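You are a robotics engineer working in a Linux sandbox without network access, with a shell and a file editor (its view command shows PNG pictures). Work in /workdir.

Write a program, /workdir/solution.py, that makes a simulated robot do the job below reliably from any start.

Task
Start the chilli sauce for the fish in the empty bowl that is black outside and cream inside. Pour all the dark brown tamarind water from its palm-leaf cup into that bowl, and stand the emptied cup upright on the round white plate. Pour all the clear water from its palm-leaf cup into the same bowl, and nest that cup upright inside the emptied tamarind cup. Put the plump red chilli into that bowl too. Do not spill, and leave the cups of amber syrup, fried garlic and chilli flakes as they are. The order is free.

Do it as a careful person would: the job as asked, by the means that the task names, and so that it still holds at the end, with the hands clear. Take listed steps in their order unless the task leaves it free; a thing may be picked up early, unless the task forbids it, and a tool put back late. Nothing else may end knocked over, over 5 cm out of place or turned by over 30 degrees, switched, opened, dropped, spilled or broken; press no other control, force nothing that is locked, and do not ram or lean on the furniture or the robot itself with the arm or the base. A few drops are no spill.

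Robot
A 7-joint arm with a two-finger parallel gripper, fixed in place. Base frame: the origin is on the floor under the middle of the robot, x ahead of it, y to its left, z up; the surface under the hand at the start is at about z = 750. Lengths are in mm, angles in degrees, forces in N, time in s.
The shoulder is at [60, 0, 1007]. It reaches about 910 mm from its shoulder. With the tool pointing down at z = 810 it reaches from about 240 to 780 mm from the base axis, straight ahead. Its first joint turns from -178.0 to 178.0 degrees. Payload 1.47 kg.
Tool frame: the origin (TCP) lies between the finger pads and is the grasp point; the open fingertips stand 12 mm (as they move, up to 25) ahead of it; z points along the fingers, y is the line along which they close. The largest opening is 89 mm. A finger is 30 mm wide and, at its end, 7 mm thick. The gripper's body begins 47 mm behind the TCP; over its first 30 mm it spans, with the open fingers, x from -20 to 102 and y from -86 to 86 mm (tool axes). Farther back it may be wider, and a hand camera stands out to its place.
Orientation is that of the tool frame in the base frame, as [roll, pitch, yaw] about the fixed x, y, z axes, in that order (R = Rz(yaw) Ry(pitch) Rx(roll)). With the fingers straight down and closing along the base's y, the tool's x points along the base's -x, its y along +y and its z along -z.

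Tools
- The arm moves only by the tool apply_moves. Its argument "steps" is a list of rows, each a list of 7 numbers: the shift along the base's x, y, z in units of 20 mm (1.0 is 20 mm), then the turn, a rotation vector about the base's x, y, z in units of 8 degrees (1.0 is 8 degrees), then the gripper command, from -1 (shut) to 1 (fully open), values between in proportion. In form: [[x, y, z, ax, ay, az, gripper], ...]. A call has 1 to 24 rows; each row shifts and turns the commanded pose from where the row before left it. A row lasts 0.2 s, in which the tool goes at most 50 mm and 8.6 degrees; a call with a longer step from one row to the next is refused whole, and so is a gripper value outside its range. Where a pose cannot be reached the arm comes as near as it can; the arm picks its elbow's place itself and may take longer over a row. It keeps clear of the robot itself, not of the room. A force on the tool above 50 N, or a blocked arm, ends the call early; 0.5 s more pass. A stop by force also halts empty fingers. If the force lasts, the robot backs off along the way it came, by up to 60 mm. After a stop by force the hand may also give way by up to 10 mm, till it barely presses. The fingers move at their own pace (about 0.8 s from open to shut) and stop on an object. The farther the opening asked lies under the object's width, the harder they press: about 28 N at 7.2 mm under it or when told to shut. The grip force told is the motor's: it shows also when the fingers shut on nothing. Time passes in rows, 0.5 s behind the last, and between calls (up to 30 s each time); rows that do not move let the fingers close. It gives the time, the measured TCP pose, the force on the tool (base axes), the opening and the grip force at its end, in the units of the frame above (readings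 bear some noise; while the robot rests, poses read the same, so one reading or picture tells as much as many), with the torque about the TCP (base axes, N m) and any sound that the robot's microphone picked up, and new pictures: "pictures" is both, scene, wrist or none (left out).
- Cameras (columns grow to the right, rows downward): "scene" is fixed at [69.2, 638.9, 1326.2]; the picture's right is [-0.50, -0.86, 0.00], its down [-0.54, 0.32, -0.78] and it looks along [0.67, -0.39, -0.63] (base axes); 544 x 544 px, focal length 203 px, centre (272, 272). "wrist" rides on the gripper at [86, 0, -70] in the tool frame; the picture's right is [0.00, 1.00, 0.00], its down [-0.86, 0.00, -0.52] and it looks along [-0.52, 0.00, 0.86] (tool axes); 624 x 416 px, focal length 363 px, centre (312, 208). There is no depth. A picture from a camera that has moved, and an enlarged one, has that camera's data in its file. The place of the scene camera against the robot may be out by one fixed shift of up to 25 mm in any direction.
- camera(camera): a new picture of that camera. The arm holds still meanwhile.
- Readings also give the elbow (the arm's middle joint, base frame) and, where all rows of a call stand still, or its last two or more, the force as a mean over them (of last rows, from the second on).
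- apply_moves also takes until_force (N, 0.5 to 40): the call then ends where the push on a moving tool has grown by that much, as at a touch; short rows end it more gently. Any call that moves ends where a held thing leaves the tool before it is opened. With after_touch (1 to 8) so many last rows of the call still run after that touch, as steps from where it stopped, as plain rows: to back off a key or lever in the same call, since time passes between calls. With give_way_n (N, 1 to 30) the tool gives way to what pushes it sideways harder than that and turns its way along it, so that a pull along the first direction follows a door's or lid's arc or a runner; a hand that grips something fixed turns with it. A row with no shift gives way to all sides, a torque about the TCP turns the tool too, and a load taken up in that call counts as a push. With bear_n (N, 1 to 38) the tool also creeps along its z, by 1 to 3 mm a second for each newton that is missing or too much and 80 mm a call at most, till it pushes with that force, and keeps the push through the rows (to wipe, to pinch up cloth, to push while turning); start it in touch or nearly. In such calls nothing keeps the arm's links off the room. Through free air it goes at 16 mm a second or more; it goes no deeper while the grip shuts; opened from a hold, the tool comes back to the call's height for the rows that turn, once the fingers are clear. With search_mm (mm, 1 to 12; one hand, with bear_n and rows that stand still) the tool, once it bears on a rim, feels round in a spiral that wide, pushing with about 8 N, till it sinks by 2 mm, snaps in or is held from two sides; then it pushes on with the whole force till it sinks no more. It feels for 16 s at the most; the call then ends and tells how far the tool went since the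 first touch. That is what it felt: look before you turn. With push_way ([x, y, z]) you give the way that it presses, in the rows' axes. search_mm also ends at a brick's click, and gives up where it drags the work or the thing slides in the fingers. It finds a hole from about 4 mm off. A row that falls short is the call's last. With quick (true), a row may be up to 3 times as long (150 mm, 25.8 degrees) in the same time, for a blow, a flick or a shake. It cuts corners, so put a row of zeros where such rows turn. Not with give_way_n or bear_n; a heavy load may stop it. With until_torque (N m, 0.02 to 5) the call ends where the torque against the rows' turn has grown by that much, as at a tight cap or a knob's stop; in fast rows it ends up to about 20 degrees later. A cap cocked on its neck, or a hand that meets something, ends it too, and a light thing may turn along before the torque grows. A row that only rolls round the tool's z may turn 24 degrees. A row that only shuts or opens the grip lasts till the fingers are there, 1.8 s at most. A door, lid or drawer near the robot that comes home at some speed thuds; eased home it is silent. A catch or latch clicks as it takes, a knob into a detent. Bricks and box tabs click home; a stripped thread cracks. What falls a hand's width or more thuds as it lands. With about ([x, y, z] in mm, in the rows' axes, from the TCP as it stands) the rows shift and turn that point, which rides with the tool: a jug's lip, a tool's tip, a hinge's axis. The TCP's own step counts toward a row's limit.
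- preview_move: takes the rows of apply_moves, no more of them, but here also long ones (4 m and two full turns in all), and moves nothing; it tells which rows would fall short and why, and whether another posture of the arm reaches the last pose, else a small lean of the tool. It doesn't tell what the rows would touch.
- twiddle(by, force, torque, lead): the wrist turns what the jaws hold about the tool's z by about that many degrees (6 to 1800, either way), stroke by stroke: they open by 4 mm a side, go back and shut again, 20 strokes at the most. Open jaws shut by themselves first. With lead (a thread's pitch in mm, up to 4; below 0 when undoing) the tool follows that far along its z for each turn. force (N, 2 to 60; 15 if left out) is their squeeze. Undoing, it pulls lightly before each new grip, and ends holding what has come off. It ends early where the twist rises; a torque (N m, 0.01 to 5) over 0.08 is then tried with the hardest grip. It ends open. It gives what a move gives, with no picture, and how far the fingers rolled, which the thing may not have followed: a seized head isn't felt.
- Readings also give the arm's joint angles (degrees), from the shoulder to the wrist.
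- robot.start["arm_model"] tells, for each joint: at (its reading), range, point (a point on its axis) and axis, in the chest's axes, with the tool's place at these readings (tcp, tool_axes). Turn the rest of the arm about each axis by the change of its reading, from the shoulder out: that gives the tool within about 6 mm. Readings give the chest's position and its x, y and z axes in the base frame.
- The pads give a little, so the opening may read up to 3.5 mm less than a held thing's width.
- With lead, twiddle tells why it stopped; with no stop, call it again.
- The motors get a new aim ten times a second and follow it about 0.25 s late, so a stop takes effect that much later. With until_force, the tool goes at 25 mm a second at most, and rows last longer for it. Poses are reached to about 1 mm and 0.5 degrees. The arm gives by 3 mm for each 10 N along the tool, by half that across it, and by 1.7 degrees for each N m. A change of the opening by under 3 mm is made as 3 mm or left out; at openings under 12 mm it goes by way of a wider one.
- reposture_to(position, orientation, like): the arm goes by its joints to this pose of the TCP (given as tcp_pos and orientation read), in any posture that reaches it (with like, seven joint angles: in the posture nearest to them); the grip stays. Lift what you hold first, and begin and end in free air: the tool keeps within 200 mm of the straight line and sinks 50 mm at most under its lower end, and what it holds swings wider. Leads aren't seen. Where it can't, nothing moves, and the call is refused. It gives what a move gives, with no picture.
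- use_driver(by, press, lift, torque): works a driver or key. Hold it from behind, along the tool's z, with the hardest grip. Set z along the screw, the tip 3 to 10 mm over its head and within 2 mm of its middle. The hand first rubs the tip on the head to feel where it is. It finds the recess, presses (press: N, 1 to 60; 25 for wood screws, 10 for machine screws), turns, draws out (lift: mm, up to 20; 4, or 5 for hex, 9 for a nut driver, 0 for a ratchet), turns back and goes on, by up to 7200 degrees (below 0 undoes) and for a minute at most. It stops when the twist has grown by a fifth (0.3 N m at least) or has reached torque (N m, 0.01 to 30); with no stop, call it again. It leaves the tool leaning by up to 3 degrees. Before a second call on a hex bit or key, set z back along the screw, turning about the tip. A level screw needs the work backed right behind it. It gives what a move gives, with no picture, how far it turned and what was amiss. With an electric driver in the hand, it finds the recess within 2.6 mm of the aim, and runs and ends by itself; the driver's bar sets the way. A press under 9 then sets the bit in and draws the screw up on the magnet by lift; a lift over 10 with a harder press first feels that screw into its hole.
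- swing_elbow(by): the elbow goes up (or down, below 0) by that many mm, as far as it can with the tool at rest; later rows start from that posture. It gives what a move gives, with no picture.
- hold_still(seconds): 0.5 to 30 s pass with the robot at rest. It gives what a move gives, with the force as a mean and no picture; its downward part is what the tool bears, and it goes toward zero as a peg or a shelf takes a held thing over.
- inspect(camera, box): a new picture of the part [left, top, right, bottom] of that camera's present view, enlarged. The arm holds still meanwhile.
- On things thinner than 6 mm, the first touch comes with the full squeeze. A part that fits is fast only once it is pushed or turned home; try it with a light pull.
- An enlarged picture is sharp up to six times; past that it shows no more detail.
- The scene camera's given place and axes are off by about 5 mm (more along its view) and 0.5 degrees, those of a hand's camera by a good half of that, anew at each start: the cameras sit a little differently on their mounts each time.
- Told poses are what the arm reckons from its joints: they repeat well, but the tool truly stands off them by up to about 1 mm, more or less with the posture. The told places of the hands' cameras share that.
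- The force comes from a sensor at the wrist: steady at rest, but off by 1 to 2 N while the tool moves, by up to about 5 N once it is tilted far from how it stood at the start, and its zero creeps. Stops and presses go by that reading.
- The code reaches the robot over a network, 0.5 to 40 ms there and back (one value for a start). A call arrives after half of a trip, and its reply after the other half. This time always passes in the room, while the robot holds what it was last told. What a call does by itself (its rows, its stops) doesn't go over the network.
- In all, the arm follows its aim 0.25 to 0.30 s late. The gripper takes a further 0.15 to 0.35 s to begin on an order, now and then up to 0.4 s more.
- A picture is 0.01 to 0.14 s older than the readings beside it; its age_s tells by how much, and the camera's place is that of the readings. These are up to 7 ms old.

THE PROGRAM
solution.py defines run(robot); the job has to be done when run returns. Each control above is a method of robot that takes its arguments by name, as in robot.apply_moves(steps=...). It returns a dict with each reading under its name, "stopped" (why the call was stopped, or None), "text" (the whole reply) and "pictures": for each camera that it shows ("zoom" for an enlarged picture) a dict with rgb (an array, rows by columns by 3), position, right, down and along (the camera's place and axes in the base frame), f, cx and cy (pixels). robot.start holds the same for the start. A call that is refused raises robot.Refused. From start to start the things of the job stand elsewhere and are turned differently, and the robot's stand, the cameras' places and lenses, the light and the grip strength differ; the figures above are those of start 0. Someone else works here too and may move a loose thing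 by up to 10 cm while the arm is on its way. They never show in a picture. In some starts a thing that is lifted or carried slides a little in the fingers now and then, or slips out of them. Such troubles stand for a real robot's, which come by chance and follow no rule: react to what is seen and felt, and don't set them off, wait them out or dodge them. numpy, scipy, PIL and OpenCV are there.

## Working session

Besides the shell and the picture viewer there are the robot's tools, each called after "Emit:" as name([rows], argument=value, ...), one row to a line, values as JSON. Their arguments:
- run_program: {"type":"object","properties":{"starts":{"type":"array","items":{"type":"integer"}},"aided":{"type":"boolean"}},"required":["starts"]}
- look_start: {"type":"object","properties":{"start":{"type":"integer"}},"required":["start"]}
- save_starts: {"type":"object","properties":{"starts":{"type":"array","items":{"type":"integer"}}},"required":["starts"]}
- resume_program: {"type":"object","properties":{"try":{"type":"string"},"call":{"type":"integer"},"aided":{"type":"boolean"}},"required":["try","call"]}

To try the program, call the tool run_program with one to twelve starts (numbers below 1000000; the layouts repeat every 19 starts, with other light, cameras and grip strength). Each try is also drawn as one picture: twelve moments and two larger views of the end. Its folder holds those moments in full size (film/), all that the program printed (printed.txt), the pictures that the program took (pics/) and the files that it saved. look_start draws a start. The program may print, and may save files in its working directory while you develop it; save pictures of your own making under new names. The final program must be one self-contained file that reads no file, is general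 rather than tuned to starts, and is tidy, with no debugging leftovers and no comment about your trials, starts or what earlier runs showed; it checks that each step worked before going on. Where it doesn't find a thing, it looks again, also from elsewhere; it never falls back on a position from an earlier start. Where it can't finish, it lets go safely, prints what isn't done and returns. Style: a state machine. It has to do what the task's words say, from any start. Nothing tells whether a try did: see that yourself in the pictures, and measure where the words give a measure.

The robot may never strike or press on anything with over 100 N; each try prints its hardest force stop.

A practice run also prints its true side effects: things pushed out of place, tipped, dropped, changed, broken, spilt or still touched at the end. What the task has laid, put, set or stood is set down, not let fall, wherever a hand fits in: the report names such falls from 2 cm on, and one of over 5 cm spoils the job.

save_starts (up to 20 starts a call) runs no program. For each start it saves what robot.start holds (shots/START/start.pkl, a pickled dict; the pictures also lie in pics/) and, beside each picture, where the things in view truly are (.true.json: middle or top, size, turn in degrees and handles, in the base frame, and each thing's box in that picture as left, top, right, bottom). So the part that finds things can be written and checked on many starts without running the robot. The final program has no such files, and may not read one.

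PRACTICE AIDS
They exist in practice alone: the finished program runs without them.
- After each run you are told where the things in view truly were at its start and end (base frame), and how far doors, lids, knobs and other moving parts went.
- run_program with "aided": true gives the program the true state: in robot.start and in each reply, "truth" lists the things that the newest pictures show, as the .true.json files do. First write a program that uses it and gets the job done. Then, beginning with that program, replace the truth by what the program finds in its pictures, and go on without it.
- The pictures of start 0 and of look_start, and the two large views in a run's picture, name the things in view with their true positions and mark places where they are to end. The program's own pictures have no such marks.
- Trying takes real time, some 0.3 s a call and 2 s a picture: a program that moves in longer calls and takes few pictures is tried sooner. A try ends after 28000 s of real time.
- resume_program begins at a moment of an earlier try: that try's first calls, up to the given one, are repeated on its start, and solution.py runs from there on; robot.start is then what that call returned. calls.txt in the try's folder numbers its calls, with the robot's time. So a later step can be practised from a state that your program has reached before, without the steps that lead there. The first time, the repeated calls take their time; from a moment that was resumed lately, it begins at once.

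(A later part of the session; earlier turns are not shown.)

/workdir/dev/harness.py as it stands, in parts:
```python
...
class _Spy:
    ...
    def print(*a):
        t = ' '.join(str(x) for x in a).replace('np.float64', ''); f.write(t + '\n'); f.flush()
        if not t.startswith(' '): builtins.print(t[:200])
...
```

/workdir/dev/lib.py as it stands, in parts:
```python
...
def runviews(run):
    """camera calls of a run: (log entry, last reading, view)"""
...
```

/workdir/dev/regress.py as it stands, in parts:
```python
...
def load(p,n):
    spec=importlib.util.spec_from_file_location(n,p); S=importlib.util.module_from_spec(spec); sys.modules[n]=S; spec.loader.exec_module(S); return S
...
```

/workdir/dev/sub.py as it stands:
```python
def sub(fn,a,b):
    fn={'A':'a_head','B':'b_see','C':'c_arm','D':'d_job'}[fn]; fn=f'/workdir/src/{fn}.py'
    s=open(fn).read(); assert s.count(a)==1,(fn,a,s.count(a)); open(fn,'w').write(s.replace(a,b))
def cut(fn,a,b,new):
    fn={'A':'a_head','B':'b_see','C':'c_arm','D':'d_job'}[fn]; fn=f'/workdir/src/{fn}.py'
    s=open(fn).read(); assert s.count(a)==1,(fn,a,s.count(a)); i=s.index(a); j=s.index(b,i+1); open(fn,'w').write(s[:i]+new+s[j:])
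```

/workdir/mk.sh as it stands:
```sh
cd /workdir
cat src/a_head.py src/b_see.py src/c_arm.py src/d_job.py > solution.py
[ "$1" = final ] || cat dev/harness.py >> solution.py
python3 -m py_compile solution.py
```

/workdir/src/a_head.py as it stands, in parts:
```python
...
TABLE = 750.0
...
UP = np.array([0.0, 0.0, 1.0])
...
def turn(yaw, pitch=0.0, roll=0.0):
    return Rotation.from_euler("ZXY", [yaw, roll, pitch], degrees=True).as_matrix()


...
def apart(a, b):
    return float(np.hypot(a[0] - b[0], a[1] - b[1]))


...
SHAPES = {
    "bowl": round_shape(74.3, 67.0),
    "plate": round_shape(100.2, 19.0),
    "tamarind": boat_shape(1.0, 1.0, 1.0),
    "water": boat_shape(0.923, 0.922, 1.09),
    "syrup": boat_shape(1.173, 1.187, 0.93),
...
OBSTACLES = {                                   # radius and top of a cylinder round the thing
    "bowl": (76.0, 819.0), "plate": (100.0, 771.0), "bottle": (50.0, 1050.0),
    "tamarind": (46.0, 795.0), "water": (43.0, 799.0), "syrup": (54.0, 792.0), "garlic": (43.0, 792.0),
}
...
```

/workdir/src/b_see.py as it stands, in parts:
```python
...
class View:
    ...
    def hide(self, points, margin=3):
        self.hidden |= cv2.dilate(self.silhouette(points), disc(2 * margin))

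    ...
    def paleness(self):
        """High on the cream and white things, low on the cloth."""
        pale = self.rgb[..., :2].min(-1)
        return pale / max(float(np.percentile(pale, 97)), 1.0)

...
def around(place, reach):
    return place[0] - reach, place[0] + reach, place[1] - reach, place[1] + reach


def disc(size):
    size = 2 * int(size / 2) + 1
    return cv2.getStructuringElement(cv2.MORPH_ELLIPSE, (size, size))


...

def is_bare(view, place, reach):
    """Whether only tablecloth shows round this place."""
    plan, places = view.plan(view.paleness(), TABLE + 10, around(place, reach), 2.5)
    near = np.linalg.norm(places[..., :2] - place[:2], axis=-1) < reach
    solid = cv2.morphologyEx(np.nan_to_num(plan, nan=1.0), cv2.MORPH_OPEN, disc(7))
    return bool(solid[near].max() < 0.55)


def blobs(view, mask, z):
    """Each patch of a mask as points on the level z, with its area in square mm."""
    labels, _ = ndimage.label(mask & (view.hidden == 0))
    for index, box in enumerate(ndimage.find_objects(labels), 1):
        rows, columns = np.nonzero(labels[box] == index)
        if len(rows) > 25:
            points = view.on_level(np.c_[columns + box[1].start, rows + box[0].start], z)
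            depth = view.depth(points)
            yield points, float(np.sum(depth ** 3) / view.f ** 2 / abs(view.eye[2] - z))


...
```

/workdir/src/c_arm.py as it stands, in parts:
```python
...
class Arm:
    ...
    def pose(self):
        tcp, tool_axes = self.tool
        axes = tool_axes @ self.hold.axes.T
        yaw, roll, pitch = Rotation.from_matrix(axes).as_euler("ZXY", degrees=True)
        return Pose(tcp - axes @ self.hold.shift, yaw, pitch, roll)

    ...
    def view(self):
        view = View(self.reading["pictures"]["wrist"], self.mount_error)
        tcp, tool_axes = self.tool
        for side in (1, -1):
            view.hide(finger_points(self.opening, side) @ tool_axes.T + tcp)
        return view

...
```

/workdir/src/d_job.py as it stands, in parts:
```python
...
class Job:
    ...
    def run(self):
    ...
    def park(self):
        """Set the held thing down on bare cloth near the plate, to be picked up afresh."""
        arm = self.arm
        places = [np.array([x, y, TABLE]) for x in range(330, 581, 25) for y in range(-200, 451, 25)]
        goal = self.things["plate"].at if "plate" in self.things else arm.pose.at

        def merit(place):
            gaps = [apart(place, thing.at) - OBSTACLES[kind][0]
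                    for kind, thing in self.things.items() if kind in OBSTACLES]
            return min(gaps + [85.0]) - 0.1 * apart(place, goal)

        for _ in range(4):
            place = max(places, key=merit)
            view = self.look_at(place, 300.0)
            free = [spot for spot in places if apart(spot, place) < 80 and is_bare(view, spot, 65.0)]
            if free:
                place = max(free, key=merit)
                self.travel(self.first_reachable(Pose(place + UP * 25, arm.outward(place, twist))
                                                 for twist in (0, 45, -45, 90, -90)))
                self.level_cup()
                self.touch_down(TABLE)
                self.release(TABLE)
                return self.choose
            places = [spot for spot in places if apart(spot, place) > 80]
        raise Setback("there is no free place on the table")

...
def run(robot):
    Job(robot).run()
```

View /tmp/b.png

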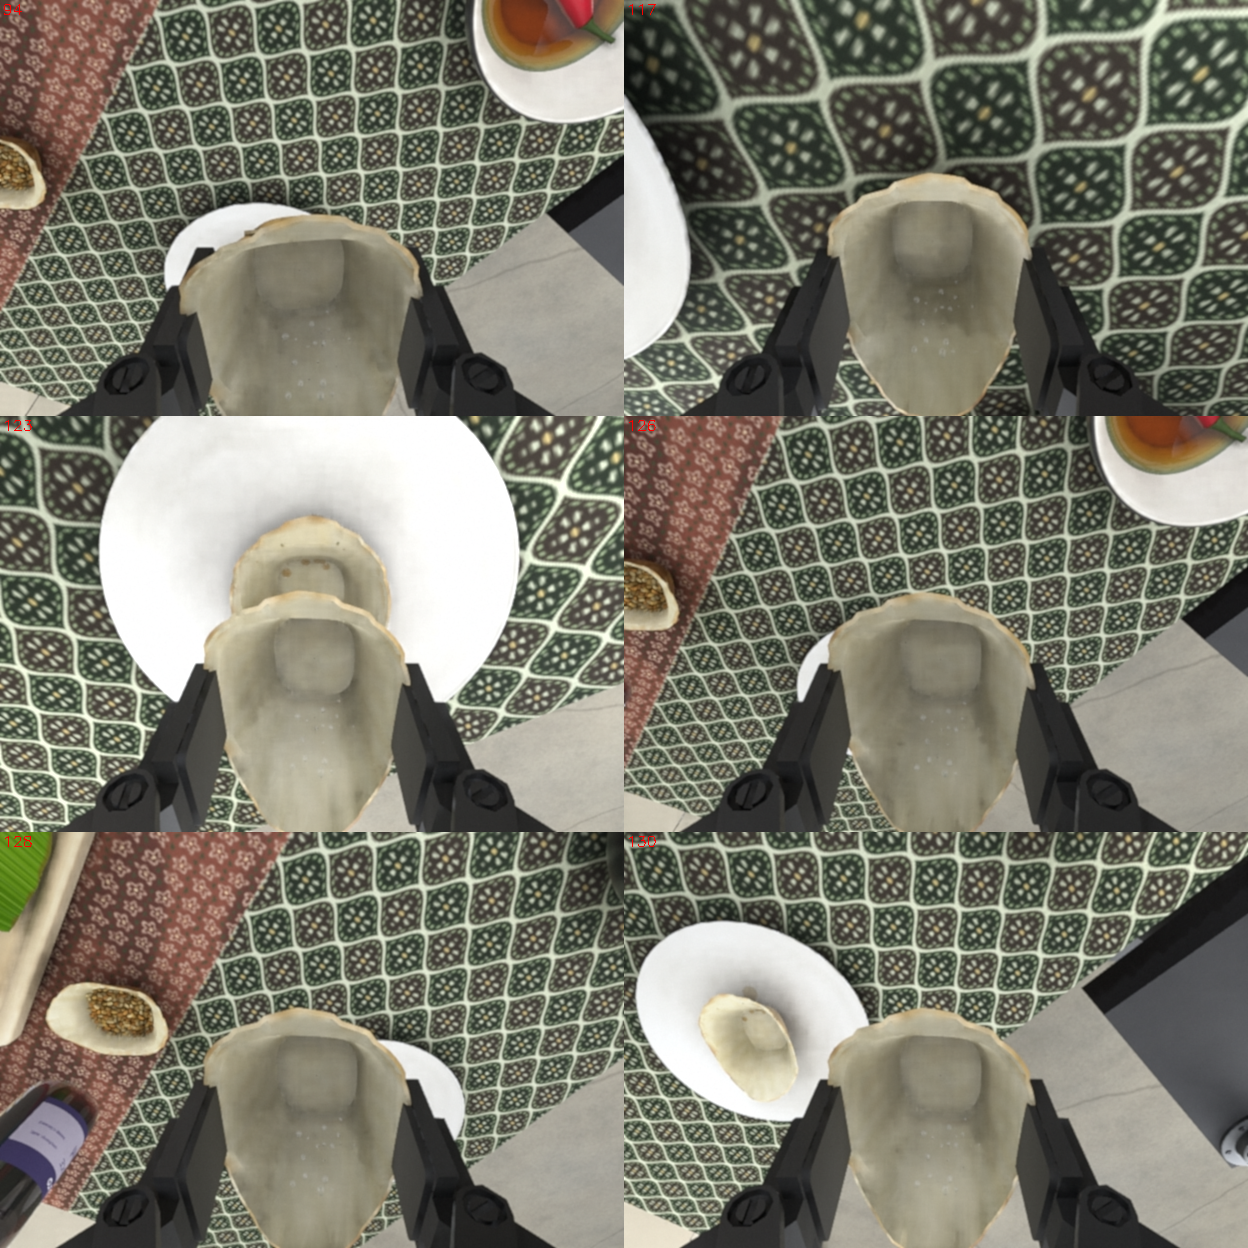

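View /tmp/a.png

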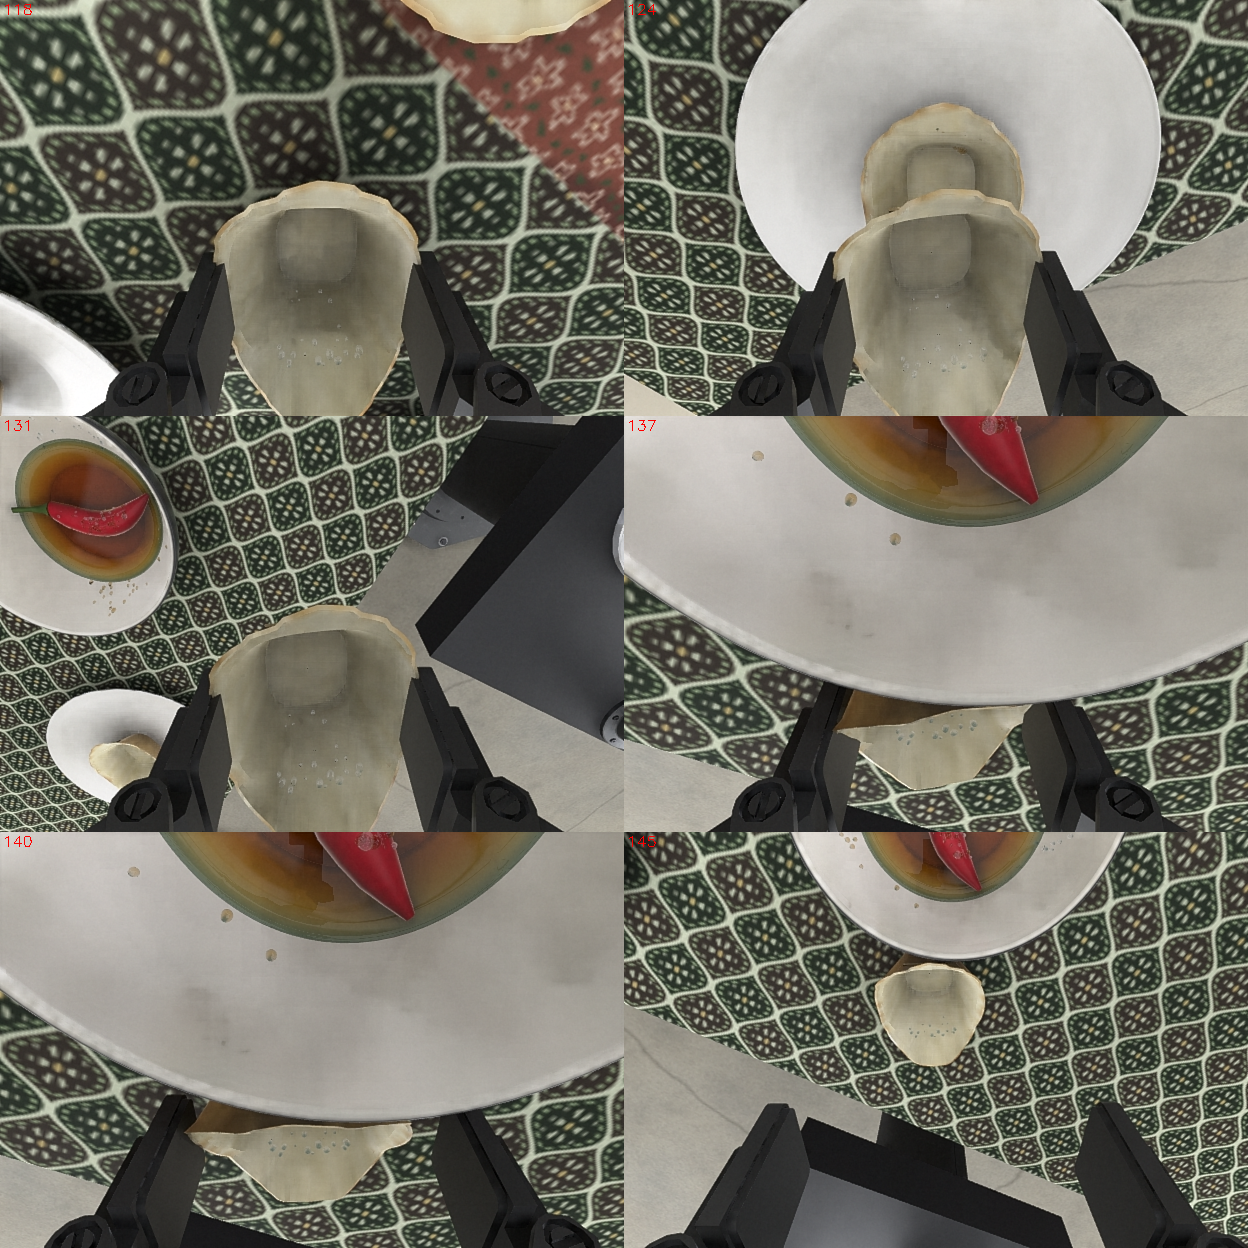

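```bash
cd /workdir && cat > dev/t3.py <<'E'
exec(open('/workdir/dev/lib.py').read())
from multiprocessing import Pool
def one(run):
    out=[]
    for e,l,mk in runviews(run):
        if e['state']!='park' or not e['held'] or l['tcp_pos'][2]<900: continue
        v=mk(); tcp,R=v.tool; ax=R@e['hold'][1].T; p=tcp-ax@e['hold'][0]; rim=SHAPES[e['item']].rim@turn(e['flip']).T
        v.hide(np.vstack([rim,rim*(0.45,0.55,0)])@ax.T+p,margin=6)
        ray=R@(turn(0.0,-15)@UP); place=v.eye+ray*(TABLE-v.eye[2])/ray[2]
        place[:2]=np.round((place[:2]-(330,-200))/25)*25+(330,-200)
        plan,places=v.plan(v.paleness(),TABLE+10,around(place,65),2.5)
        near=np.linalg.norm(places[...,:2]-place[:2],axis=-1)<65
        solid=cv2.morphologyEx(np.nan_to_num(plan,nan=1.0),cv2.MORPH_OPEN,disc(7))
        solid0=cv2.morphologyEx(np.nan_to_num(plan,nan=0.0),cv2.MORPH_OPEN,disc(7))
        spots=[place+(dx,dy,0) for dx in range(-75,76,25) for dy in range(-75,76,25) if np.hypot(dx,dy)<80]
        out.append('%s %d place %s grip z %.0f hidden %.2f solid %.2f seen-solid %.2f free %d/%d'%(run[5:],e['n'],place[:2],e['hold'][0][2],np.isnan(plan[near]).mean(),solid[near].max(),solid0[near].max(),sum(is_bare(v,s,65.) for s in spots),len(spots)))
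    return out
if __name__=='__main__':
    with Pool(4) as p:
        for o in p.map(one,sys.argv[1:]): print('\n'.join(o))
E
python3 dev/t3.py runs/075_* runs/074_* runs/068_*
```

```text
075_start1001 92 place [480. 400.] grip z 28 hidden 0.00 solid 0.29 seen-solid 0.29 free 7/37
075_start1001 128 place [480. 400.] grip z 46 hidden 0.00 solid 0.33 seen-solid 0.33 free 4/37
075_start1013 104 place [480. 275.] grip z 28 hidden 0.00 solid 0.31 seen-solid 0.31 free 11/37
075_start1043 94 place [430. 300.] grip z 27 hidden 0.00 solid 0.30 seen-solid 0.30 free 11/37
075_start1050 93 place [455. 325.] grip z 28 hidden 0.00 solid 0.35 seen-solid 0.35 free 14/37
075_start1066 95 place [430. 375.] grip z 28 hidden 0.00 solid 0.38 seen-solid 0.38 free 8/37
075_start1074 95 place [555. 375.] grip z 27 hidden 0.00 solid 0.32 seen-solid 0.32 free 5/37
075_start1074 127 place [555. 375.] grip z 47 hidden 0.02 solid 1.00 seen-solid 0.30 free 0/37
075_start1074 129 place [330. 275.] grip z 47 hidden 0.02 solid 1.00 seen-solid 0.33 free 0/37
075_start1074 131 place [330. 150.] grip z 47 hidden 0.04 solid 1.00 seen-solid 0.32 free 1/37
075_start1078 94 place [455. 275.] grip z 27 hidden 0.00 solid 0.35 seen-solid 0.35 free 9/37
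075_start1078 126 place [455. 275.] grip z 47 hidden 0.05 solid 1.00 seen-solid 0.33 free 0/37
075_start1078 128 place [530. 325.] grip z 47 hidden 0.06 solid 1.00 seen-solid 0.42 free 0/37
075_start1078 130 place [330. 275.] grip z 47 hidden 0.06 solid 1.00 seen-solid 0.35 free 1/37
075_start1078 132 place [530. 225.] grip z 47 hidden 0.07 solid 1.00 seen-solid 0.38 free 2/37
075_start1078 136 place [455. 275.] grip z 47 hidden 0.05 solid 1.00 seen-solid 0.35 free 0/37
075_start1078 138 place [530. 325.] grip z 47 hidden 0.05 solid 1.00 seen-solid 0.43 free 0/37
075_start1078 140 place [330. 275.] grip z 47 hidden 0.06 solid 1.00 seen-solid 0.33 free 1/37
075_start1078 142 place [530. 225.] grip z 47 hidden 0.06 solid 1.00 seen-solid 0.38 free 2/37
075_start1078 146 place [455. 275.] grip z 47 hidden 0.06 solid 1.00 seen-solid 0.35 free 0/37
075_start1078 148 place [530. 325.] grip z 47 hidden 0.06 solid 1.00 seen-solid 0.39 free 0/37
075_start1078 150 place [330. 275.] grip z 47 hidden 0.05 solid 1.00 seen-solid 0.34 free 1/37
075_start1078 152 place [530. 225.] grip z 47 hidden 0.05 solid 1.00 seen-solid 0.38 free 2/37
075_start20 103 place [480.  50.] grip z 27 hidden 0.00 solid 0.55 seen-solid 0.55 free 7/37
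074_start1001 103 place [480. 400.] grip z 28 hidden 0.00 solid 0.25 seen-solid 0.25 free 8/37
074_start1001 133 place [480. 400.] grip z 46 hidden 0.00 solid 0.27 seen-solid 0.27 free 3/37
074_start1001 171 place [480. 400.] grip z 46 hidden 0.00 solid 0.80 seen-solid 0.29 free 2/37
074_start1001 200 place [480. 400.] grip z 46 hidden 0.00 solid 0.45 seen-solid 0.28 free 3/37
074_start1009 105 place [455. 400.] grip z 27 hidden 0.00 solid 0.45 seen-solid 0.45 free 7/37
074_start1050 135 place [455. 325.] grip z 28 hidden 0.00 solid 0.37 seen-solid 0.37 free 13/37
074_start1086 95 place [480. 400.] grip z 27 hidden 0.00 solid 0.39 seen-solid 0.39 free 9/37
074_start1093 95 place [555. 375.] grip z 27 hidden 0.00 solid 0.27 seen-solid 0.27 free 10/37
074_start20 193 place [480.  50.] grip z 27 hidden 0.00 solid 0.53 seen-solid 0.53 free 7/37
074_start26 98 place [430. 425.] grip z 27 hidden 0.00 solid 0.39 seen-solid 0.39 free 14/37
074_start26 132 place [430. 425.] grip z 45 hidden 0.00 solid 0.39 seen-solid 0.39 free 7/37
074_start65 100 place [530. 250.] grip z 26 hidden 0.00 solid 0.41 seen-solid 0.41 free 11/37
068_start1 93 place [480.  50.] grip z 28 hidden 0.00 solid 0.33 seen-solid 0.33 free 19/37
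068_start20 116 place [480.  50.] grip z 26 hidden 0.00 solid 0.52 seen-solid 0.52 free 7/37
068_start20 190 place [480.  50.] grip z 26 hidden 0.00 solid 0.51 seen-solid 0.51 free 9/37
068_start20 258 place [480.  50.] grip z 26 hidden 0.00 solid 0.51 seen-solid 0.51 free 7/37
068_start27 95 place [505. 200.] grip z 28 hidden 0.00 solid 0.31 seen-solid 0.31 free 15/37
068_start39 93 place [480.  50.] grip z 27 hidden 0.00 solid 0.39 seen-solid 0.39 free 14/37
068_start58 93 place [580. 150.] grip z 28 hidden 0.00 solid 0.37 seen-solid 0.37 free 9/37
068_start65 119 place [480. 175.] grip z 28 hidden 0.00 solid 0.37 seen-solid 0.37 free 16/37
068_start65 152 place [480. 175.] grip z 47 hidden 0.00 solid 1.00 seen-solid 0.34 free 5/37
068_start7 93 place [455. 425.] grip z 28 hidden 0.00 solid 0.31 seen-solid 0.31 free 14/37
068_start8 100 place [480. 175.] grip z 28 hidden 0.00 solid 0.30 seen-solid 0.30 free 14/37
```

```bash
cd /workdir && python3 - <<'E'
exec(open('dev/sub.py').read())
cut('B','def is_bare(','def blobs(','''def is_bare(view, place, reach):
    """Whether nearly all round this place is in view, with nothing pale on the tablecloth."""
    plan, places = view.plan(view.paleness(), TABLE + 10, around(place, reach), 2.5)
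    near = np.linalg.norm(places[..., :2] - place[:2], axis=-1) < reach
    solid = cv2.morphologyEx(np.nan_to_num(plan), cv2.MORPH_OPEN, disc(7))
    return bool(np.isnan(plan[near]).mean() < 0.15 and solid[near].max() < 0.62)


''')
cut('D','        places = [np.array([x, y, TABLE])','        for _ in range(4):\n            place = max','''        goal = self.things["plate"].at if "plate" in self.things else arm.pose.at

        def room(place):
            return min([85.0] + [apart(place, thing.at) - OBSTACLES[kind][0]
                                 for kind, thing in self.things.items() if kind in OBSTACLES])

        def merit(place):
            return room(place) - 0.1 * apart(place, goal)

        places = [np.array([x, y, TABLE]) for x in range(330, 581, 25) for y in range(-200, 451, 25)]
        places = [place for place in places if room(place) > 65]
''')
sub('D','''        for _ in range(4):
            place = max(places, key=merit)''','''        while places:
            place = max(places, key=merit)''')
E
sed -n '/def park/,/def nest/p' src/d_job.py; python3 dev/t3.py runs/075_start{1074,1078,20} runs/068_start20; cat mkx.sh; ls dev
```

```text
    def park(self):
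        """Set the held thing down on bare cloth near the plate, to be picked up afresh."""
        arm = self.arm
        goal = self.things["plate"].at if "plate" in self.things else arm.pose.at

        def room(place):
            return min([85.0] + [apart(place, thing.at) - OBSTACLES[kind][0]
                                 for kind, thing in self.things.items() if kind in OBSTACLES])

        def merit(place):
            return room(place) - 0.1 * apart(place, goal)

        places = [np.array([x, y, TABLE]) for x in range(330, 581, 25) for y in range(-200, 451, 25)]
        places = [place for place in places if room(place) > 65]
        while places:
            place = max(places, key=merit)
            view = self.look_at(place, 300.0)
            free = [spot for spot in places if apart(spot, place) < 80 and is_bare(view, spot, 65.0)]
            if free:
                place = max(free, key=merit)
                self.travel(self.first_reachable(Pose(place + UP * 25, arm.outward(place, twist))
                                                 for twist in (0, 45, -45, 90, -90)))
                self.level_cup()
                self.touch_down(TABLE)
                self.release(TABLE)
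                return self.choose
            places = [spot for spot in places if apart(spot, place) > 80]
        raise Setback("there is no free place on the table")

    def nest(self):
075_start1074 95 place [555. 375.] grip z 27 hidden 0.00 solid 0.32 seen-solid 0.32 free 18/37
075_start1074 127 place [555. 375.] grip z 47 hidden 0.02 solid 1.00 seen-solid 0.30 free 13/37
075_start1074 129 place [330. 275.] grip z 47 hidden 0.02 solid 1.00 seen-solid 0.33 free 12/37
075_start1074 131 place [330. 150.] grip z 47 hidden 0.04 solid 1.00 seen-solid 0.32 free 12/37
075_start1078 94 place [455. 275.] grip z 27 hidden 0.00 solid 0.35 seen-solid 0.35 free 20/37
075_start1078 126 place [455. 275.] grip z 47 hidden 0.05 solid 1.00 seen-solid 0.33 free 14/37
075_start1078 128 place [530. 325.] grip z 47 hidden 0.06 solid 1.00 seen-solid 0.42 free 14/37
075_start1078 130 place [330. 275.] grip z 47 hidden 0.06 solid 1.00 seen-solid 0.35 free 7/37
075_start1078 132 place [530. 225.] grip z 47 hidden 0.07 solid 1.00 seen-solid 0.38 free 18/37
075_start1078 136 place [455. 275.] grip z 47 hidden 0.05 solid 1.00 seen-solid 0.35 free 13/37
075_start1078 138 place [530. 325.] grip z 47 hidden 0.05 solid 1.00 seen-solid 0.43 free 14/37
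075_start1078 140 place [330. 275.] grip z 47 hidden 0.06 solid 1.00 seen-solid 0.33 free 10/37
075_start1078 142 place [530. 225.] grip z 47 hidden 0.06 solid 1.00 seen-solid 0.38 free 16/37
075_start1078 146 place [455. 275.] grip z 47 hidden 0.06 solid 1.00 seen-solid 0.35 free 13/37
075_start1078 148 place [530. 325.] grip z 47 hidden 0.06 solid 1.00 seen-solid 0.39 free 14/37
075_start1078 150 place [330. 275.] grip z 47 hidden 0.05 solid 1.00 seen-solid 0.34 free 7/37
075_start1078 152 place [530. 225.] grip z 47 hidden 0.05 solid 1.00 seen-solid 0.38 free 15/37
075_start20 103 place [480.  50.] grip z 27 hidden 0.00 solid 0.55 seen-solid 0.55 free 22/37
068_start20 116 place [480.  50.] grip z 26 hidden 0.00 solid 0.52 seen-solid 0.52 free 18/37
068_start20 190 place [480.  50.] grip z 26 hidden 0.00 solid 0.51 seen-solid 0.51 free 27/37
068_start20 258 place [480.  50.] grip z 26 hidden 0.00 solid 0.51 seen-solid 0.51 free 22/37
cd /workdir; cat src/a_head.py src/b_see.py src/c_arm.py src/d_job.py > solution.py; echo "$2" >> solution.py; cat dev/$1.py >> solution.py
base.py
bright.py
cal.py
cal2.py
cal3.py
cal4.py
chk.py
cupfit.py
cyc2.py
cyc3.py
cycexp.py
dist.py
e1.py
e2.py
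e3.py
e4.py
ends.py
ev1.py
ev2.py
ev3.py
ev4.py
ev5.py
ev6.py
expbase.py
final_v1.py
final_v2.py
flipm.py
fn.sh
freeh.py
freeh2.py
gripexp.py
harness.py
inhand.py
kin.py
lg.py
lib.py
mid.py
nest2.py
nest3.py
nest4.py
nestchk.py
nestexp.py
nestpics.py
off.py
pic.py
pics.py
pivot.py
pivot2.py
plate1.py
pollexp.py
polls.py
probe.py
reachmap.py
reachmap2.py
reachmap3.py
reachmap4.py
regress.py
rel.py
rel2.py
rimfit.py
sheet.py
slid.py
slipexp.py
sub.py
sum.py
t1.py
t2.py
t3.py
tilt1.py
x1.py
x2.py
```

```bash
cd /workdir && sh mk.sh && cat >> solution.py <<'E'

_lk=likeness; _cnt=[0]
def likeness(*a):
    r=_lk(*a)
    if a[3]==1:
        _cnt[0]+=1
        if _cnt[0]==3: return -1.0
    return r
E
cat > dev/lg2.sh <<'E'
for r in "$@"; do echo "== $r $(tail -1 $r/calls.txt | cut -d' ' -f1)"; grep -v "^ >\|spot [0-9]* [a-z]* [01]\|sight_again [0-9]* [a-z]\|chilli_shows_in [0-9]* True\|holds_liquid [0-9]* False" $r/log.txt | awk '{if($1=="touch_down")printf "|td %s ",$3; else if($1=="likeness")printf "%s ",$3; else if($1=="gap_share")printf "g%s ",$3; else if($1=="level_cup")printf "r%s ",$4; else printf "[%s] ",substr($0,1,90)}'; echo; done
E
```

```text
(no output)
```

Emit:
run_program(starts=[1074,1078,2000,2001,2002,2003,2004,2005,2006,2007])

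```text
start 1074: the program ran to its end; ended at 319 s after 210 calls; force stops 0; side effects: water cup tipped; picture: runs/076_start1074/film.png
truly, at the start (base frame, mm): tamarind cup middle [683.0, 312.0, 772.0], turned -104.0 degrees; cereal bowl middle [480.0, 220.0, 784.0], turned -58.0 degrees; side plate middle [378.0, 468.0, 760.0], turned 159.0 degrees; water cup middle [668.0, 181.0, 774.0], turned -53.0 degrees; plump red chilli middle [393.0, -82.0, 759.0], turned -31.0 degrees; cap middle [687.0, 571.0, 1034.0], turned -90.0 degrees
truly, at the end (base frame, mm): tamarind cup middle [366.0, 462.0, 778.0], turned -19.0 degrees; cereal bowl middle [480.0, 220.0, 784.0], turned -58.0 degrees; side plate middle [378.0, 468.0, 760.0], turned 159.0 degrees; water cup middle [377.0, 459.0, 800.0], turned -24.0 degrees; plump red chilli middle [483.0, 222.0, 772.0], turned 33.0 degrees; palm syrup cup middle [712.0, 4.0, 770.0], turned -110.0 degrees
Not done: the water cup was not seen to come to rest upright.

start 1078: the program ran to its end; ended at 323 s after 208 calls; force stops 0; side effects: none; picture: runs/076_start1078/film.png
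truly, at the start (base frame, mm): tamarind cup middle [597.0, 355.0, 772.0], turned 175.0 degrees; cereal bowl middle [378.0, 112.0, 784.0], turned -16.0 degrees; side plate middle [376.0, 445.0, 760.0], turned -143.0 degrees; water cup middle [573.0, 226.0, 774.0], turned -66.0 degrees; plump red chilli middle [590.0, -156.0, 759.0], turned 123.0 degrees
truly, at the end (base frame, mm): tamarind cup middle [376.0, 446.0, 778.0], turned -27.0 degrees; cereal bowl middle [377.0, 112.0, 784.0], turned -17.0 degrees; side plate middle [376.0, 445.0, 760.0], turned -143.0 degrees; water cup middle [375.0, 446.0, 786.0], turned -31.0 degrees; plump red chilli middle [374.0, 110.0, 771.0], turned -167.0 degrees; palm syrup cup middle [662.0, 54.0, 770.0], turned -110.0 degrees

start 2000: the program ran to its end; ended at 282 s after 177 calls; force stops 0; side effects: none; picture: runs/076_start2000/film.png
truly, at the start (base frame, mm): tamarind cup middle [621.0, 347.0, 772.0], turned -72.0 degrees; cereal bowl middle [424.0, 76.0, 784.0], turned -5.0 degrees; side plate middle [383.0, 495.0, 760.0], turned -116.0 degrees; water cup middle [615.0, 221.0, 774.0], turned -169.0 degrees; plump red chilli middle [278.0, 29.0, 759.0], turned 169.0 degrees; cap middle [637.0, 621.0, 1034.0], turned -90.0 degrees
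truly, at the end (base frame, mm): tamarind cup middle [380.0, 496.0, 778.0], turned -34.0 degrees; cereal bowl middle [424.0, 76.0, 784.0], turned -4.0 degrees; side plate middle [383.0, 495.0, 760.0], turned -116.0 degrees; water cup middle [380.0, 496.0, 786.0], turned -32.0 degrees; plump red chilli middle [421.0, 74.0, 771.0], turned -175.0 degrees; palm syrup cup middle [662.0, 54.0, 770.0], turned -110.0 degrees

start 2001: the program ran to its end; ended at 357 s after 234 calls; force stops 0; side effects: none; picture: runs/076_start2001/film.png
truly, at the start (base frame, mm): tamarind cup middle [583.0, 277.0, 772.0], turned 5.0 degrees; cereal bowl middle [340.0, 131.0, 784.0], turned -92.0 degrees; side plate middle [309.0, 350.0, 760.0], turned -1.0 degrees; water cup middle [531.0, -57.0, 774.0], turned 87.0 degrees; plump red chilli middle [373.0, -328.0, 759.0], turned 151.0 degrees; cap middle [637.0, 571.0, 1034.0], turned -90.0 degrees
truly, at the end (base frame, mm): tamarind cup middle [307.0, 348.0, 778.0], turned 145.0 degrees; cereal bowl middle [337.0, 131.0, 784.0], turned -91.0 degrees; side plate middle [309.0, 350.0, 760.0], turned -1.0 degrees; water cup middle [308.0, 348.0, 786.0], turned 145.0 degrees; plump red chilli middle [335.0, 133.0, 772.0], turned -168.0 degrees; palm syrup cup middle [662.0, 4.0, 770.0], turned -110.0 degrees; cap middle [637.0, 571.0, 1034.0], turned -90.0 degrees

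start 2002: the program ran to its end; ended at 278 s after 173 calls; force stops 0; side effects: none; picture: runs/076_start2002/film.png
truly, at the start (base frame, mm): tamarind cup middle [466.0, 355.0, 772.0], turned -86.0 degrees; cereal bowl middle [457.0, 150.0, 784.0], turned -71.0 degrees; side plate middle [408.0, 607.0, 760.0], turned -106.0 degrees; water cup middle [618.0, 197.0, 774.0], turned -122.0 degrees; plump red chilli middle [561.0, -148.0, 759.0], turned -118.0 degrees
truly, at the end (base frame, mm): tamarind cup middle [396.0, 587.0, 778.0], turned -29.0 degrees; cereal bowl middle [455.0, 150.0, 784.0], turned -70.0 degrees; side plate middle [408.0, 607.0, 760.0], turned -106.0 degrees; water cup middle [396.0, 588.0, 786.0], turned -28.0 degrees; plump red chilli middle [453.0, 148.0, 771.0], turned -162.0 degrees; palm syrup cup middle [662.0, 54.0, 770.0], turned -110.0 degrees

start 2003: the program ran to its end; ended at 347 s after 222 calls; force stops 0; side effects: spilled 7 ml or g; something was spilt; picture: runs/076_start2003/film.png
truly, at the start (base frame, mm): tamarind cup middle [582.0, 274.0, 772.0], turned 2.0 degrees; cereal bowl middle [273.0, -92.0, 784.0], turned 97.0 degrees; side plate middle [359.0, 317.0, 760.0], turned -43.0 degrees; water cup middle [605.0, 148.0, 774.0], turned 16.0 degrees; plump red chilli middle [395.0, -233.0, 759.0], turned 138.0 degrees; cap middle [637.0, 571.0, 1034.0], turned -90.0 degrees
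truly, at the end (base frame, mm): tamarind cup middle [357.0, 317.0, 778.0], turned 136.0 degrees; cereal bowl middle [273.0, -91.0, 784.0], turned 99.0 degrees; side plate middle [359.0, 317.0, 760.0], turned -43.0 degrees; water cup middle [357.0, 317.0, 786.0], turned 135.0 degrees; plump red chilli middle [269.0, -89.0, 770.0], turned 149.0 degrees; palm syrup cup middle [662.0, 4.0, 770.0], turned -110.0 degrees
pick: the thing slipped out of the fingers
The tamarind cup was full when it fell; some may have been spilt.

start 2004: the program ran to its end; ended at 290 s after 182 calls; force stops 0; side effects: none; picture: runs/076_start2004/film.png
truly, at the start (base frame, mm): tamarind cup middle [655.0, 228.0, 772.0], turned -20.0 degrees; cereal bowl middle [473.0, -12.0, 784.0], turned -148.0 degrees; side plate middle [382.0, 294.0, 760.0], turned -132.0 degrees; water cup middle [630.0, 112.0, 774.0], turned -104.0 degrees; plump red chilli middle [420.0, -189.0, 759.0], turned -58.0 degrees
truly, at the end (base frame, mm): tamarind cup middle [380.0, 297.0, 778.0], turned 131.0 degrees; cereal bowl middle [473.0, -12.0, 784.0], turned -148.0 degrees; side plate middle [382.0, 294.0, 760.0], turned -132.0 degrees; water cup middle [380.0, 296.0, 786.0], turned 132.0 degrees; plump red chilli middle [476.0, -13.0, 771.0], turned 5.0 degrees; cap middle [687.0, 521.0, 1034.0], turned -90.0 degrees; garlic cup middle [676.0, 370.0, 770.0], turned 28.0 degrees; palm syrup cup middle [712.0, -46.0, 770.0], turned -110.0 degrees

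start 2005: the program ran to its end; ended at 272 s after 173 calls; force stops 0; side effects: none; picture: runs/076_start2005/film.png
truly, at the start (base frame, mm): tamarind cup middle [683.0, 312.0, 772.0], turned -104.0 degrees; cereal bowl middle [480.0, 220.0, 784.0], turned -58.0 degrees; side plate middle [378.0, 468.0, 760.0], turned 159.0 degrees; water cup middle [668.0, 181.0, 774.0], turned -53.0 degrees; plump red chilli middle [393.0, -82.0, 759.0], turned -31.0 degrees
truly, at the end (base frame, mm): tamarind cup middle [378.0, 468.0, 778.0], turned -34.0 degrees; cereal bowl middle [480.0, 220.0, 784.0], turned -58.0 degrees; side plate middle [378.0, 468.0, 760.0], turned 159.0 degrees; water cup middle [378.0, 468.0, 786.0], turned -34.0 degrees; plump red chilli middle [482.0, 222.0, 772.0], turned 33.0 degrees; palm syrup cup middle [712.0, 4.0, 770.0], turned -110.0 degrees

start 2006: the program ran to its end; ended at 501 s after 328 calls; force stops 0; side effects: none; picture: runs/076_start2006/film.png
truly, at the start (base frame, mm): tamarind cup middle [622.0, 344.0, 772.0], turned -124.0 degrees; cereal bowl middle [345.0, 179.0, 784.0], turned -176.0 degrees; side plate middle [473.0, 538.0, 760.0], turned 92.0 degrees; water cup middle [597.0, 61.0, 774.0], turned 86.0 degrees; plump red chilli middle [346.0, -114.0, 759.0], turned 15.0 degrees
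truly, at the end (base frame, mm): tamarind cup middle [472.0, 532.0, 778.0], turned -37.0 degrees; cereal bowl middle [345.0, 179.0, 784.0], turned -176.0 degrees; side plate middle [473.0, 538.0, 760.0], turned 92.0 degrees; water cup middle [381.0, 375.0, 774.0], turned 50.0 degrees; plump red chilli middle [348.0, 178.0, 772.0], turned 41.0 degrees; palm syrup cup middle [712.0, 54.0, 770.0], turned -110.0 degrees
nest: the arm fell short of its goal
nest: the arm fell short of its goal
nest: the arm fell short of its goal
nest: the arm fell short of its goal
nest: the arm fell short of its goal
Not done: the water cup is not nested in the tamarind cup.
Not done: the water cup was not seen to come to rest upright.

start 2007: the program ran to its end; ended at 278 s after 172 calls; force stops 0; side effects: none; picture: runs/076_start2007/film.png
truly, at the start (base frame, mm): tamarind cup middle [683.0, 362.0, 772.0], turned -104.0 degrees; cereal bowl middle [475.0, 123.0, 784.0], turned 169.0 degrees; side plate middle [467.0, 421.0, 760.0], turned -146.0 degrees; water cup middle [675.0, 228.0, 774.0], turned 116.0 degrees; plump red chilli middle [455.0, -258.0, 759.0], turned 130.0 degrees
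truly, at the end (base frame, mm): tamarind cup middle [467.0, 420.0, 778.0], turned -45.0 degrees; cereal bowl middle [474.0, 123.0, 784.0], turned 168.0 degrees; side plate middle [467.0, 421.0, 760.0], turned -146.0 degrees; water cup middle [467.0, 420.0, 786.0], turned -44.0 degrees; plump red chilli middle [472.0, 121.0, 771.0], turned -168.0 degrees; palm syrup cup middle [712.0, 54.0, 770.0], turned -110.0 degrees
```

```bash
cd /workdir; sh dev/lg2.sh runs/076_*; python3 - <<'E'
import pickle,numpy as np
def show(run,a,b):
    L=pickle.load(open(run+'/log.pkl','rb')); print(run)
    for e in L[a:b]:
        r=e['reply']
        if 'tcp_pos' in r: print(e['n'],e['state'],r['clock'],r['tcp_pos'],r['orientation'],r['width'],r['grasp_force'],r['contact_force'],r['joint angles'])
        else: print(e['n'],'camera')
show('runs/076_start1074',184,206)
E
grep -n "nest\|park\|reach" runs/076_start2006/log.txt | cut -c1-170 | head -30
```

```text
== runs/076_start1074 210
|td -0.2 3:0.95 g0.00 |td 2.4 3:0.81 1:0.70 1:0.70 |td 0.0 1:-1.00 |td -0.1 3:0.94 1:-0.08 r13 |td -3.5 3:0.92 1:0.33 1:0.33 |td -0.8 1:0.33 3:0.25 g0.62 g0.61 [Not done: the water cup was not seen to come to rest upright.] 
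== runs/076_start1078 208
|td -0.9 3:0.82 g0.00 |td -0.6 3:0.80 1:0.73 1:0.73 |td 0.5 1:-1.00 |td 0.2 3:0.92 1:0.07 |td -0.4 3:0.86 1:0.75 1:0.73 |td 0.7 1:0.74 3:0.90 g0.33 g0.32 
== runs/076_start2000 177
|td -1.0 3:0.84 g0.00 r12 r12 |td 1.2 3:0.35 1:0.50 1:0.50 |td 0.0 1:-1.00 |td 0.1 3:0.86 1:0.48 1:0.47 |td 0.0 1:0.46 3:0.93 g0.58 g0.61 
== runs/076_start2001 234
|td -0.5 3:0.95 g0.06 |td 1.7 3:0.84 1:-0.05 |td -0.6 3:0.76 1:0.05 |td -0.3 3:0.83 1:-1.00 |td 0.2 3:0.87 1:0.56 1:0.55 |td -0.2 1:0.55 3:0.94 g0.51 g0.51 
== runs/076_start2002 173
|td -0.3 3:0.93 g0.01 |td -0.0 3:0.66 1:0.43 1:0.35 |td 0.1 1:-1.00 |td 0.0 3:0.80 1:0.44 1:0.43 |td -0.4 1:0.42 3:0.91 g0.54 g0.54 
== runs/076_start2003 222
[  # 46 STOPPED stopped in row 10: the held thing left the tool; the commanded pose is now ] [pick: the thing slipped out of the fingers] [The tamarind cup was full when it fell; some may have been spilt.] |td 0.4 3:0.83 g0.00 |td -0.1 3:0.93 1:0.08 |td -0.9 3:0.87 1:0.65 1:-1.00 |td -0.2 3:0.94 1:0.68 1:0.69 |td 0.1 1:0.63 3:0.96 g0.51 g0.54 
== runs/076_start2004 182
|td -0.5 3:0.96 g0.00 |td -0.1 3:0.89 1:0.58 1:0.58 |td 0.3 1:-1.00 |td 0.2 3:0.92 1:0.58 1:0.57 |td -0.1 1:0.57 3:0.93 g0.51 g0.57 
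== runs/076_start2005 173
|td -0.2 3:0.94 g0.00 |td 0.1 3:0.88 1:0.68 1:0.70 |td 0.2 1:-1.00 |td 0.0 3:0.92 1:0.66 1:0.69 |td 0.4 1:0.68 3:0.96 g0.56 g0.57 
== runs/076_start2006 328
[  sight_again 16 GONE chilli] |td 0.9 3:0.79 g0.00 |td -0.4 3:0.78 1:0.68 1:0.68 |td -0.1 1:-1.00 |td -0.2 3:0.90 1:-0.11 r-22 |td -4.0 3:0.71 1:0.16 |td -0.9 3:0.82 1:-0.08 |td -1.1 3:0.76 [  # 251 out of reach, approached as far as the arm can: row 8 (row 8: joint 1 at its end (] [nest: the arm fell short of its goal] [  # 254 out of reach, approached as far as the arm can: row 1 (row 1: joint 1 at its end (] [nest: the arm fell short of its goal] [  # 257 out of reach, approached as far as the arm can: row 1 (row 1: joint 1 at its end (] [nest: the arm fell short of its goal] |td -0.1 3:0.90 [  # 283 out of reach, approached as far as the arm can: row 8 (row 8: joint 1 at its end (] [nest: the arm fell short of its goal] |td -0.5 3:0.84 [  # 309 out of reach, approached as far as the arm can: row 8 (row 8: joint 1 at its end (] [nest: the arm fell short of its goal] |td 0.3 3:0.91 g0.00 [Not done: the water cup is not nested in the tamarind cup.] [Not done: the water cup was not seen to come to rest upright.] 
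== runs/076_start2007 172
|td -0.3 3:0.96 g0.00 |td -0.1 3:0.72 1:0.65 1:0.65 |td -0.1 1:-1.00 |td -0.1 3:0.87 1:0.66 1:0.65 |td 0.6 1:0.65 3:0.92 g0.64 g0.65 
runs/076_start1074
185 nest 287.2 [379.4, 469.1, 853.0] [-179.7, -0.2, -33.9] 58.9 23.8 [0.2, -0.2, 0.0] [51.4, 25.4, 5.0, 102.7, -2.9, 51.7, 91.7]
186 camera
187 camera
188 nest 290.2 [379.1, 469.3, 817.6] [-179.8, -0.2, -33.9] 58.9 24.0 [0.0, -0.1, 0.4] [51.5, 28.7, 4.8, 104.1, -3.3, 47.1, 92.0]
189 nest 295.0 [379.7, 469.5, 811.8] [-179.7, -0.1, -33.9] 58.9 23.9 [0.2, -0.1, 0.3] [51.6, 29.3, 4.7, 104.2, -3.4, 46.4, 92.0]
190 camera
191 nest 296.8 [379.8, 469.6, 807.3] [-179.8, -0.2, -33.9] 58.9 23.7 [-0.1, -0.3, 0.5] [51.6, 29.8, 4.7, 104.2, -3.5, 45.9, 92.0]
192 camera
193 camera
194 nest 298.0 [379.8, 469.6, 807.4] [-179.7, -0.2, -33.9] 63.2 0.6 [-0.2, -0.3, 0.4] [51.6, 29.8, 4.7, 104.2, -3.5, 45.9, 92.0]
195 nest 299.1 [379.8, 469.6, 807.4] [-179.7, -0.2, -33.9] 79.2 0.2 [-0.1, -0.3, 0.5] [51.6, 29.8, 4.7, 104.2, -3.5, 45.9, 92.0]
196 camera
197 nest 300.9 [379.6, 469.5, 867.9] [-179.7, -0.1, -33.9] 79.2 0.0 [0.0, -0.1, 0.4] [51.3, 24.3, 5.1, 101.8, -2.8, 53.8, 91.6]
198 nest 302.1 [379.7, 469.9, 867.4] [-179.7, -0.1, -33.9] 88.9 0.1 [0.0, 0.2, 0.6] [51.3, 24.4, 5.1, 101.7, -2.8, 53.7, 91.6]
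199 nest 305.8 [351.4, 428.5, 951.2] [179.8, -24.8, 55.6] 88.9 0.0 [0.0, -0.1, 0.9] [46.1, -3.9, 9.8, 133.6, 0.8, 25.5, -0.2]
200 camera
201 nest 307.7 [359.9, 440.8, 853.6] [180.0, -13.3, 55.6] 88.9 0.1 [0.0, -0.3, 0.5] [46.1, 13.2, 9.7, 125.3, -4.6, 28.4, 3.6]
202 camera
203 check 310.3 [450.9, 205.1, 924.8] [-179.8, -18.7, 28.0] 88.9 0.1 [0.1, 0.0, 0.6] [29.3, -13.4, -1.7, 145.1, -0.1, 29.6, -0.4]
204 camera
205 check 312.7 [351.5, 429.6, 949.5] [179.9, -25.1, 55.4] 88.9 0.0 [-0.3, -0.3, 0.2] [43.0, -3.7, 12.9, 133.8, 1.0, 24.6, -0.1]
206 camera
41: > park water call 102 t 170.6 J [56.2, -17.5, -20.6, 152.6, -8.7, 44.3, -78.6]
49: > nest water call 126 t 206.1 J [69.5, 10.3, -21.2, 118.7, 5.0, 51.9, -4.4]
56: > park water call 136 t 221.4 J [69.6, 53.9, -28.2, 68.0, 25.2, 63.7, 78.8]
64: > nest water call 160 t 258.4 J [78.1, 10.8, -29.8, 119.0, 6.8, 51.4, -5.0]
68: > park water call 165 t 263.7 J [72.8, 53.5, -35.7, 63.9, 29.4, 71.2, 77.7]
77: > nest water call 192 t 304.1 J [111.3, 20.9, -66.0, 118.3, 23.3, 55.3, -19.7]
81: > park water call 197 t 309.6 J [81.3, 61.5, -56.9, 62.6, 49.2, 78.4, 70.4]
89: > nest water call 221 t 345.3 J [108.3, 21.2, -63.7, 117.1, 23.1, 55.6, -18.0]
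93: > park water call 226 t 350.6 J [82.3, 61.5, -57.8, 63.4, 49.3, 78.0, 70.2]
101: > nest water call 250 t 386.7 J [160.7, -33.1, -102.7, 116.6, -37.5, 61.2, 25.6]
102:  # 251 out of reach, approached as far as the arm can: row 8 (row 8: joint 1 at its end (1 is at the shoulder); short by 15.0 mm and 7.0 degrees)
103:nest: the arm fell short of its goal
104: > nest water call 253 t 391.8 J [175.3, -64.3, -92.9, 92.6, -64.3, 86.3, 76.8]
105:  # 254 out of reach, approached as far as the arm can: row 1 (row 1: joint 1 at its end (1 is at the shoulder); short by 3.0 mm and 1.0 degrees)
106:nest: the arm fell short of its goal
107: > nest water call 256 t 395.6 J [175.4, -63.1, -92.7, 91.7, -63.0, 86.7, 76.6]
108:  # 257 out of reach, approached as far as the arm can: row 1 (row 1: joint 1 at its end (1 is at the shoulder); short by 4.0 mm and 1.0 degrees)
109:nest: the arm fell short of its goal
110: > park water call 259 t 399.4 J [175.5, -64.9, -89.8, 90.6, -64.8, 89.8, 77.4]
118: > nest water call 282 t 431.2 J [159.3, -69.7, -82.6, 113.2, -68.7, 88.8, 44.5]
119:  # 283 out of reach, approached as far as the arm can: row 8 (row 8: joint 1 at its end (1 is at the shoulder); short by 15.0 mm and 7.0 degrees)
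120:nest: the arm fell short of its goal
121: > park water call 285 t 436.2 J [175.2, -63.8, -93.2, 92.7, -64.1, 85.9, 77.7]
129: > nest water call 308 t 468.6 J [159.4, -68.0, -83.4, 112.9, -67.4, 87.6, 43.4]
130:  # 309 out of reach, approached as far as the arm can: row 8 (row 8: joint 1 at its end (1 is at the shoulder); short by 14.0 mm and 7.0 degrees)
131:nest: the arm fell short of its goal
132: > park water call 311 t 473.6 J [175.2, -64.2, -92.9, 92.8, -64.6, 86.0, 77.3]
142:Not done: the water cup is not nested in the tamarind cup.
```

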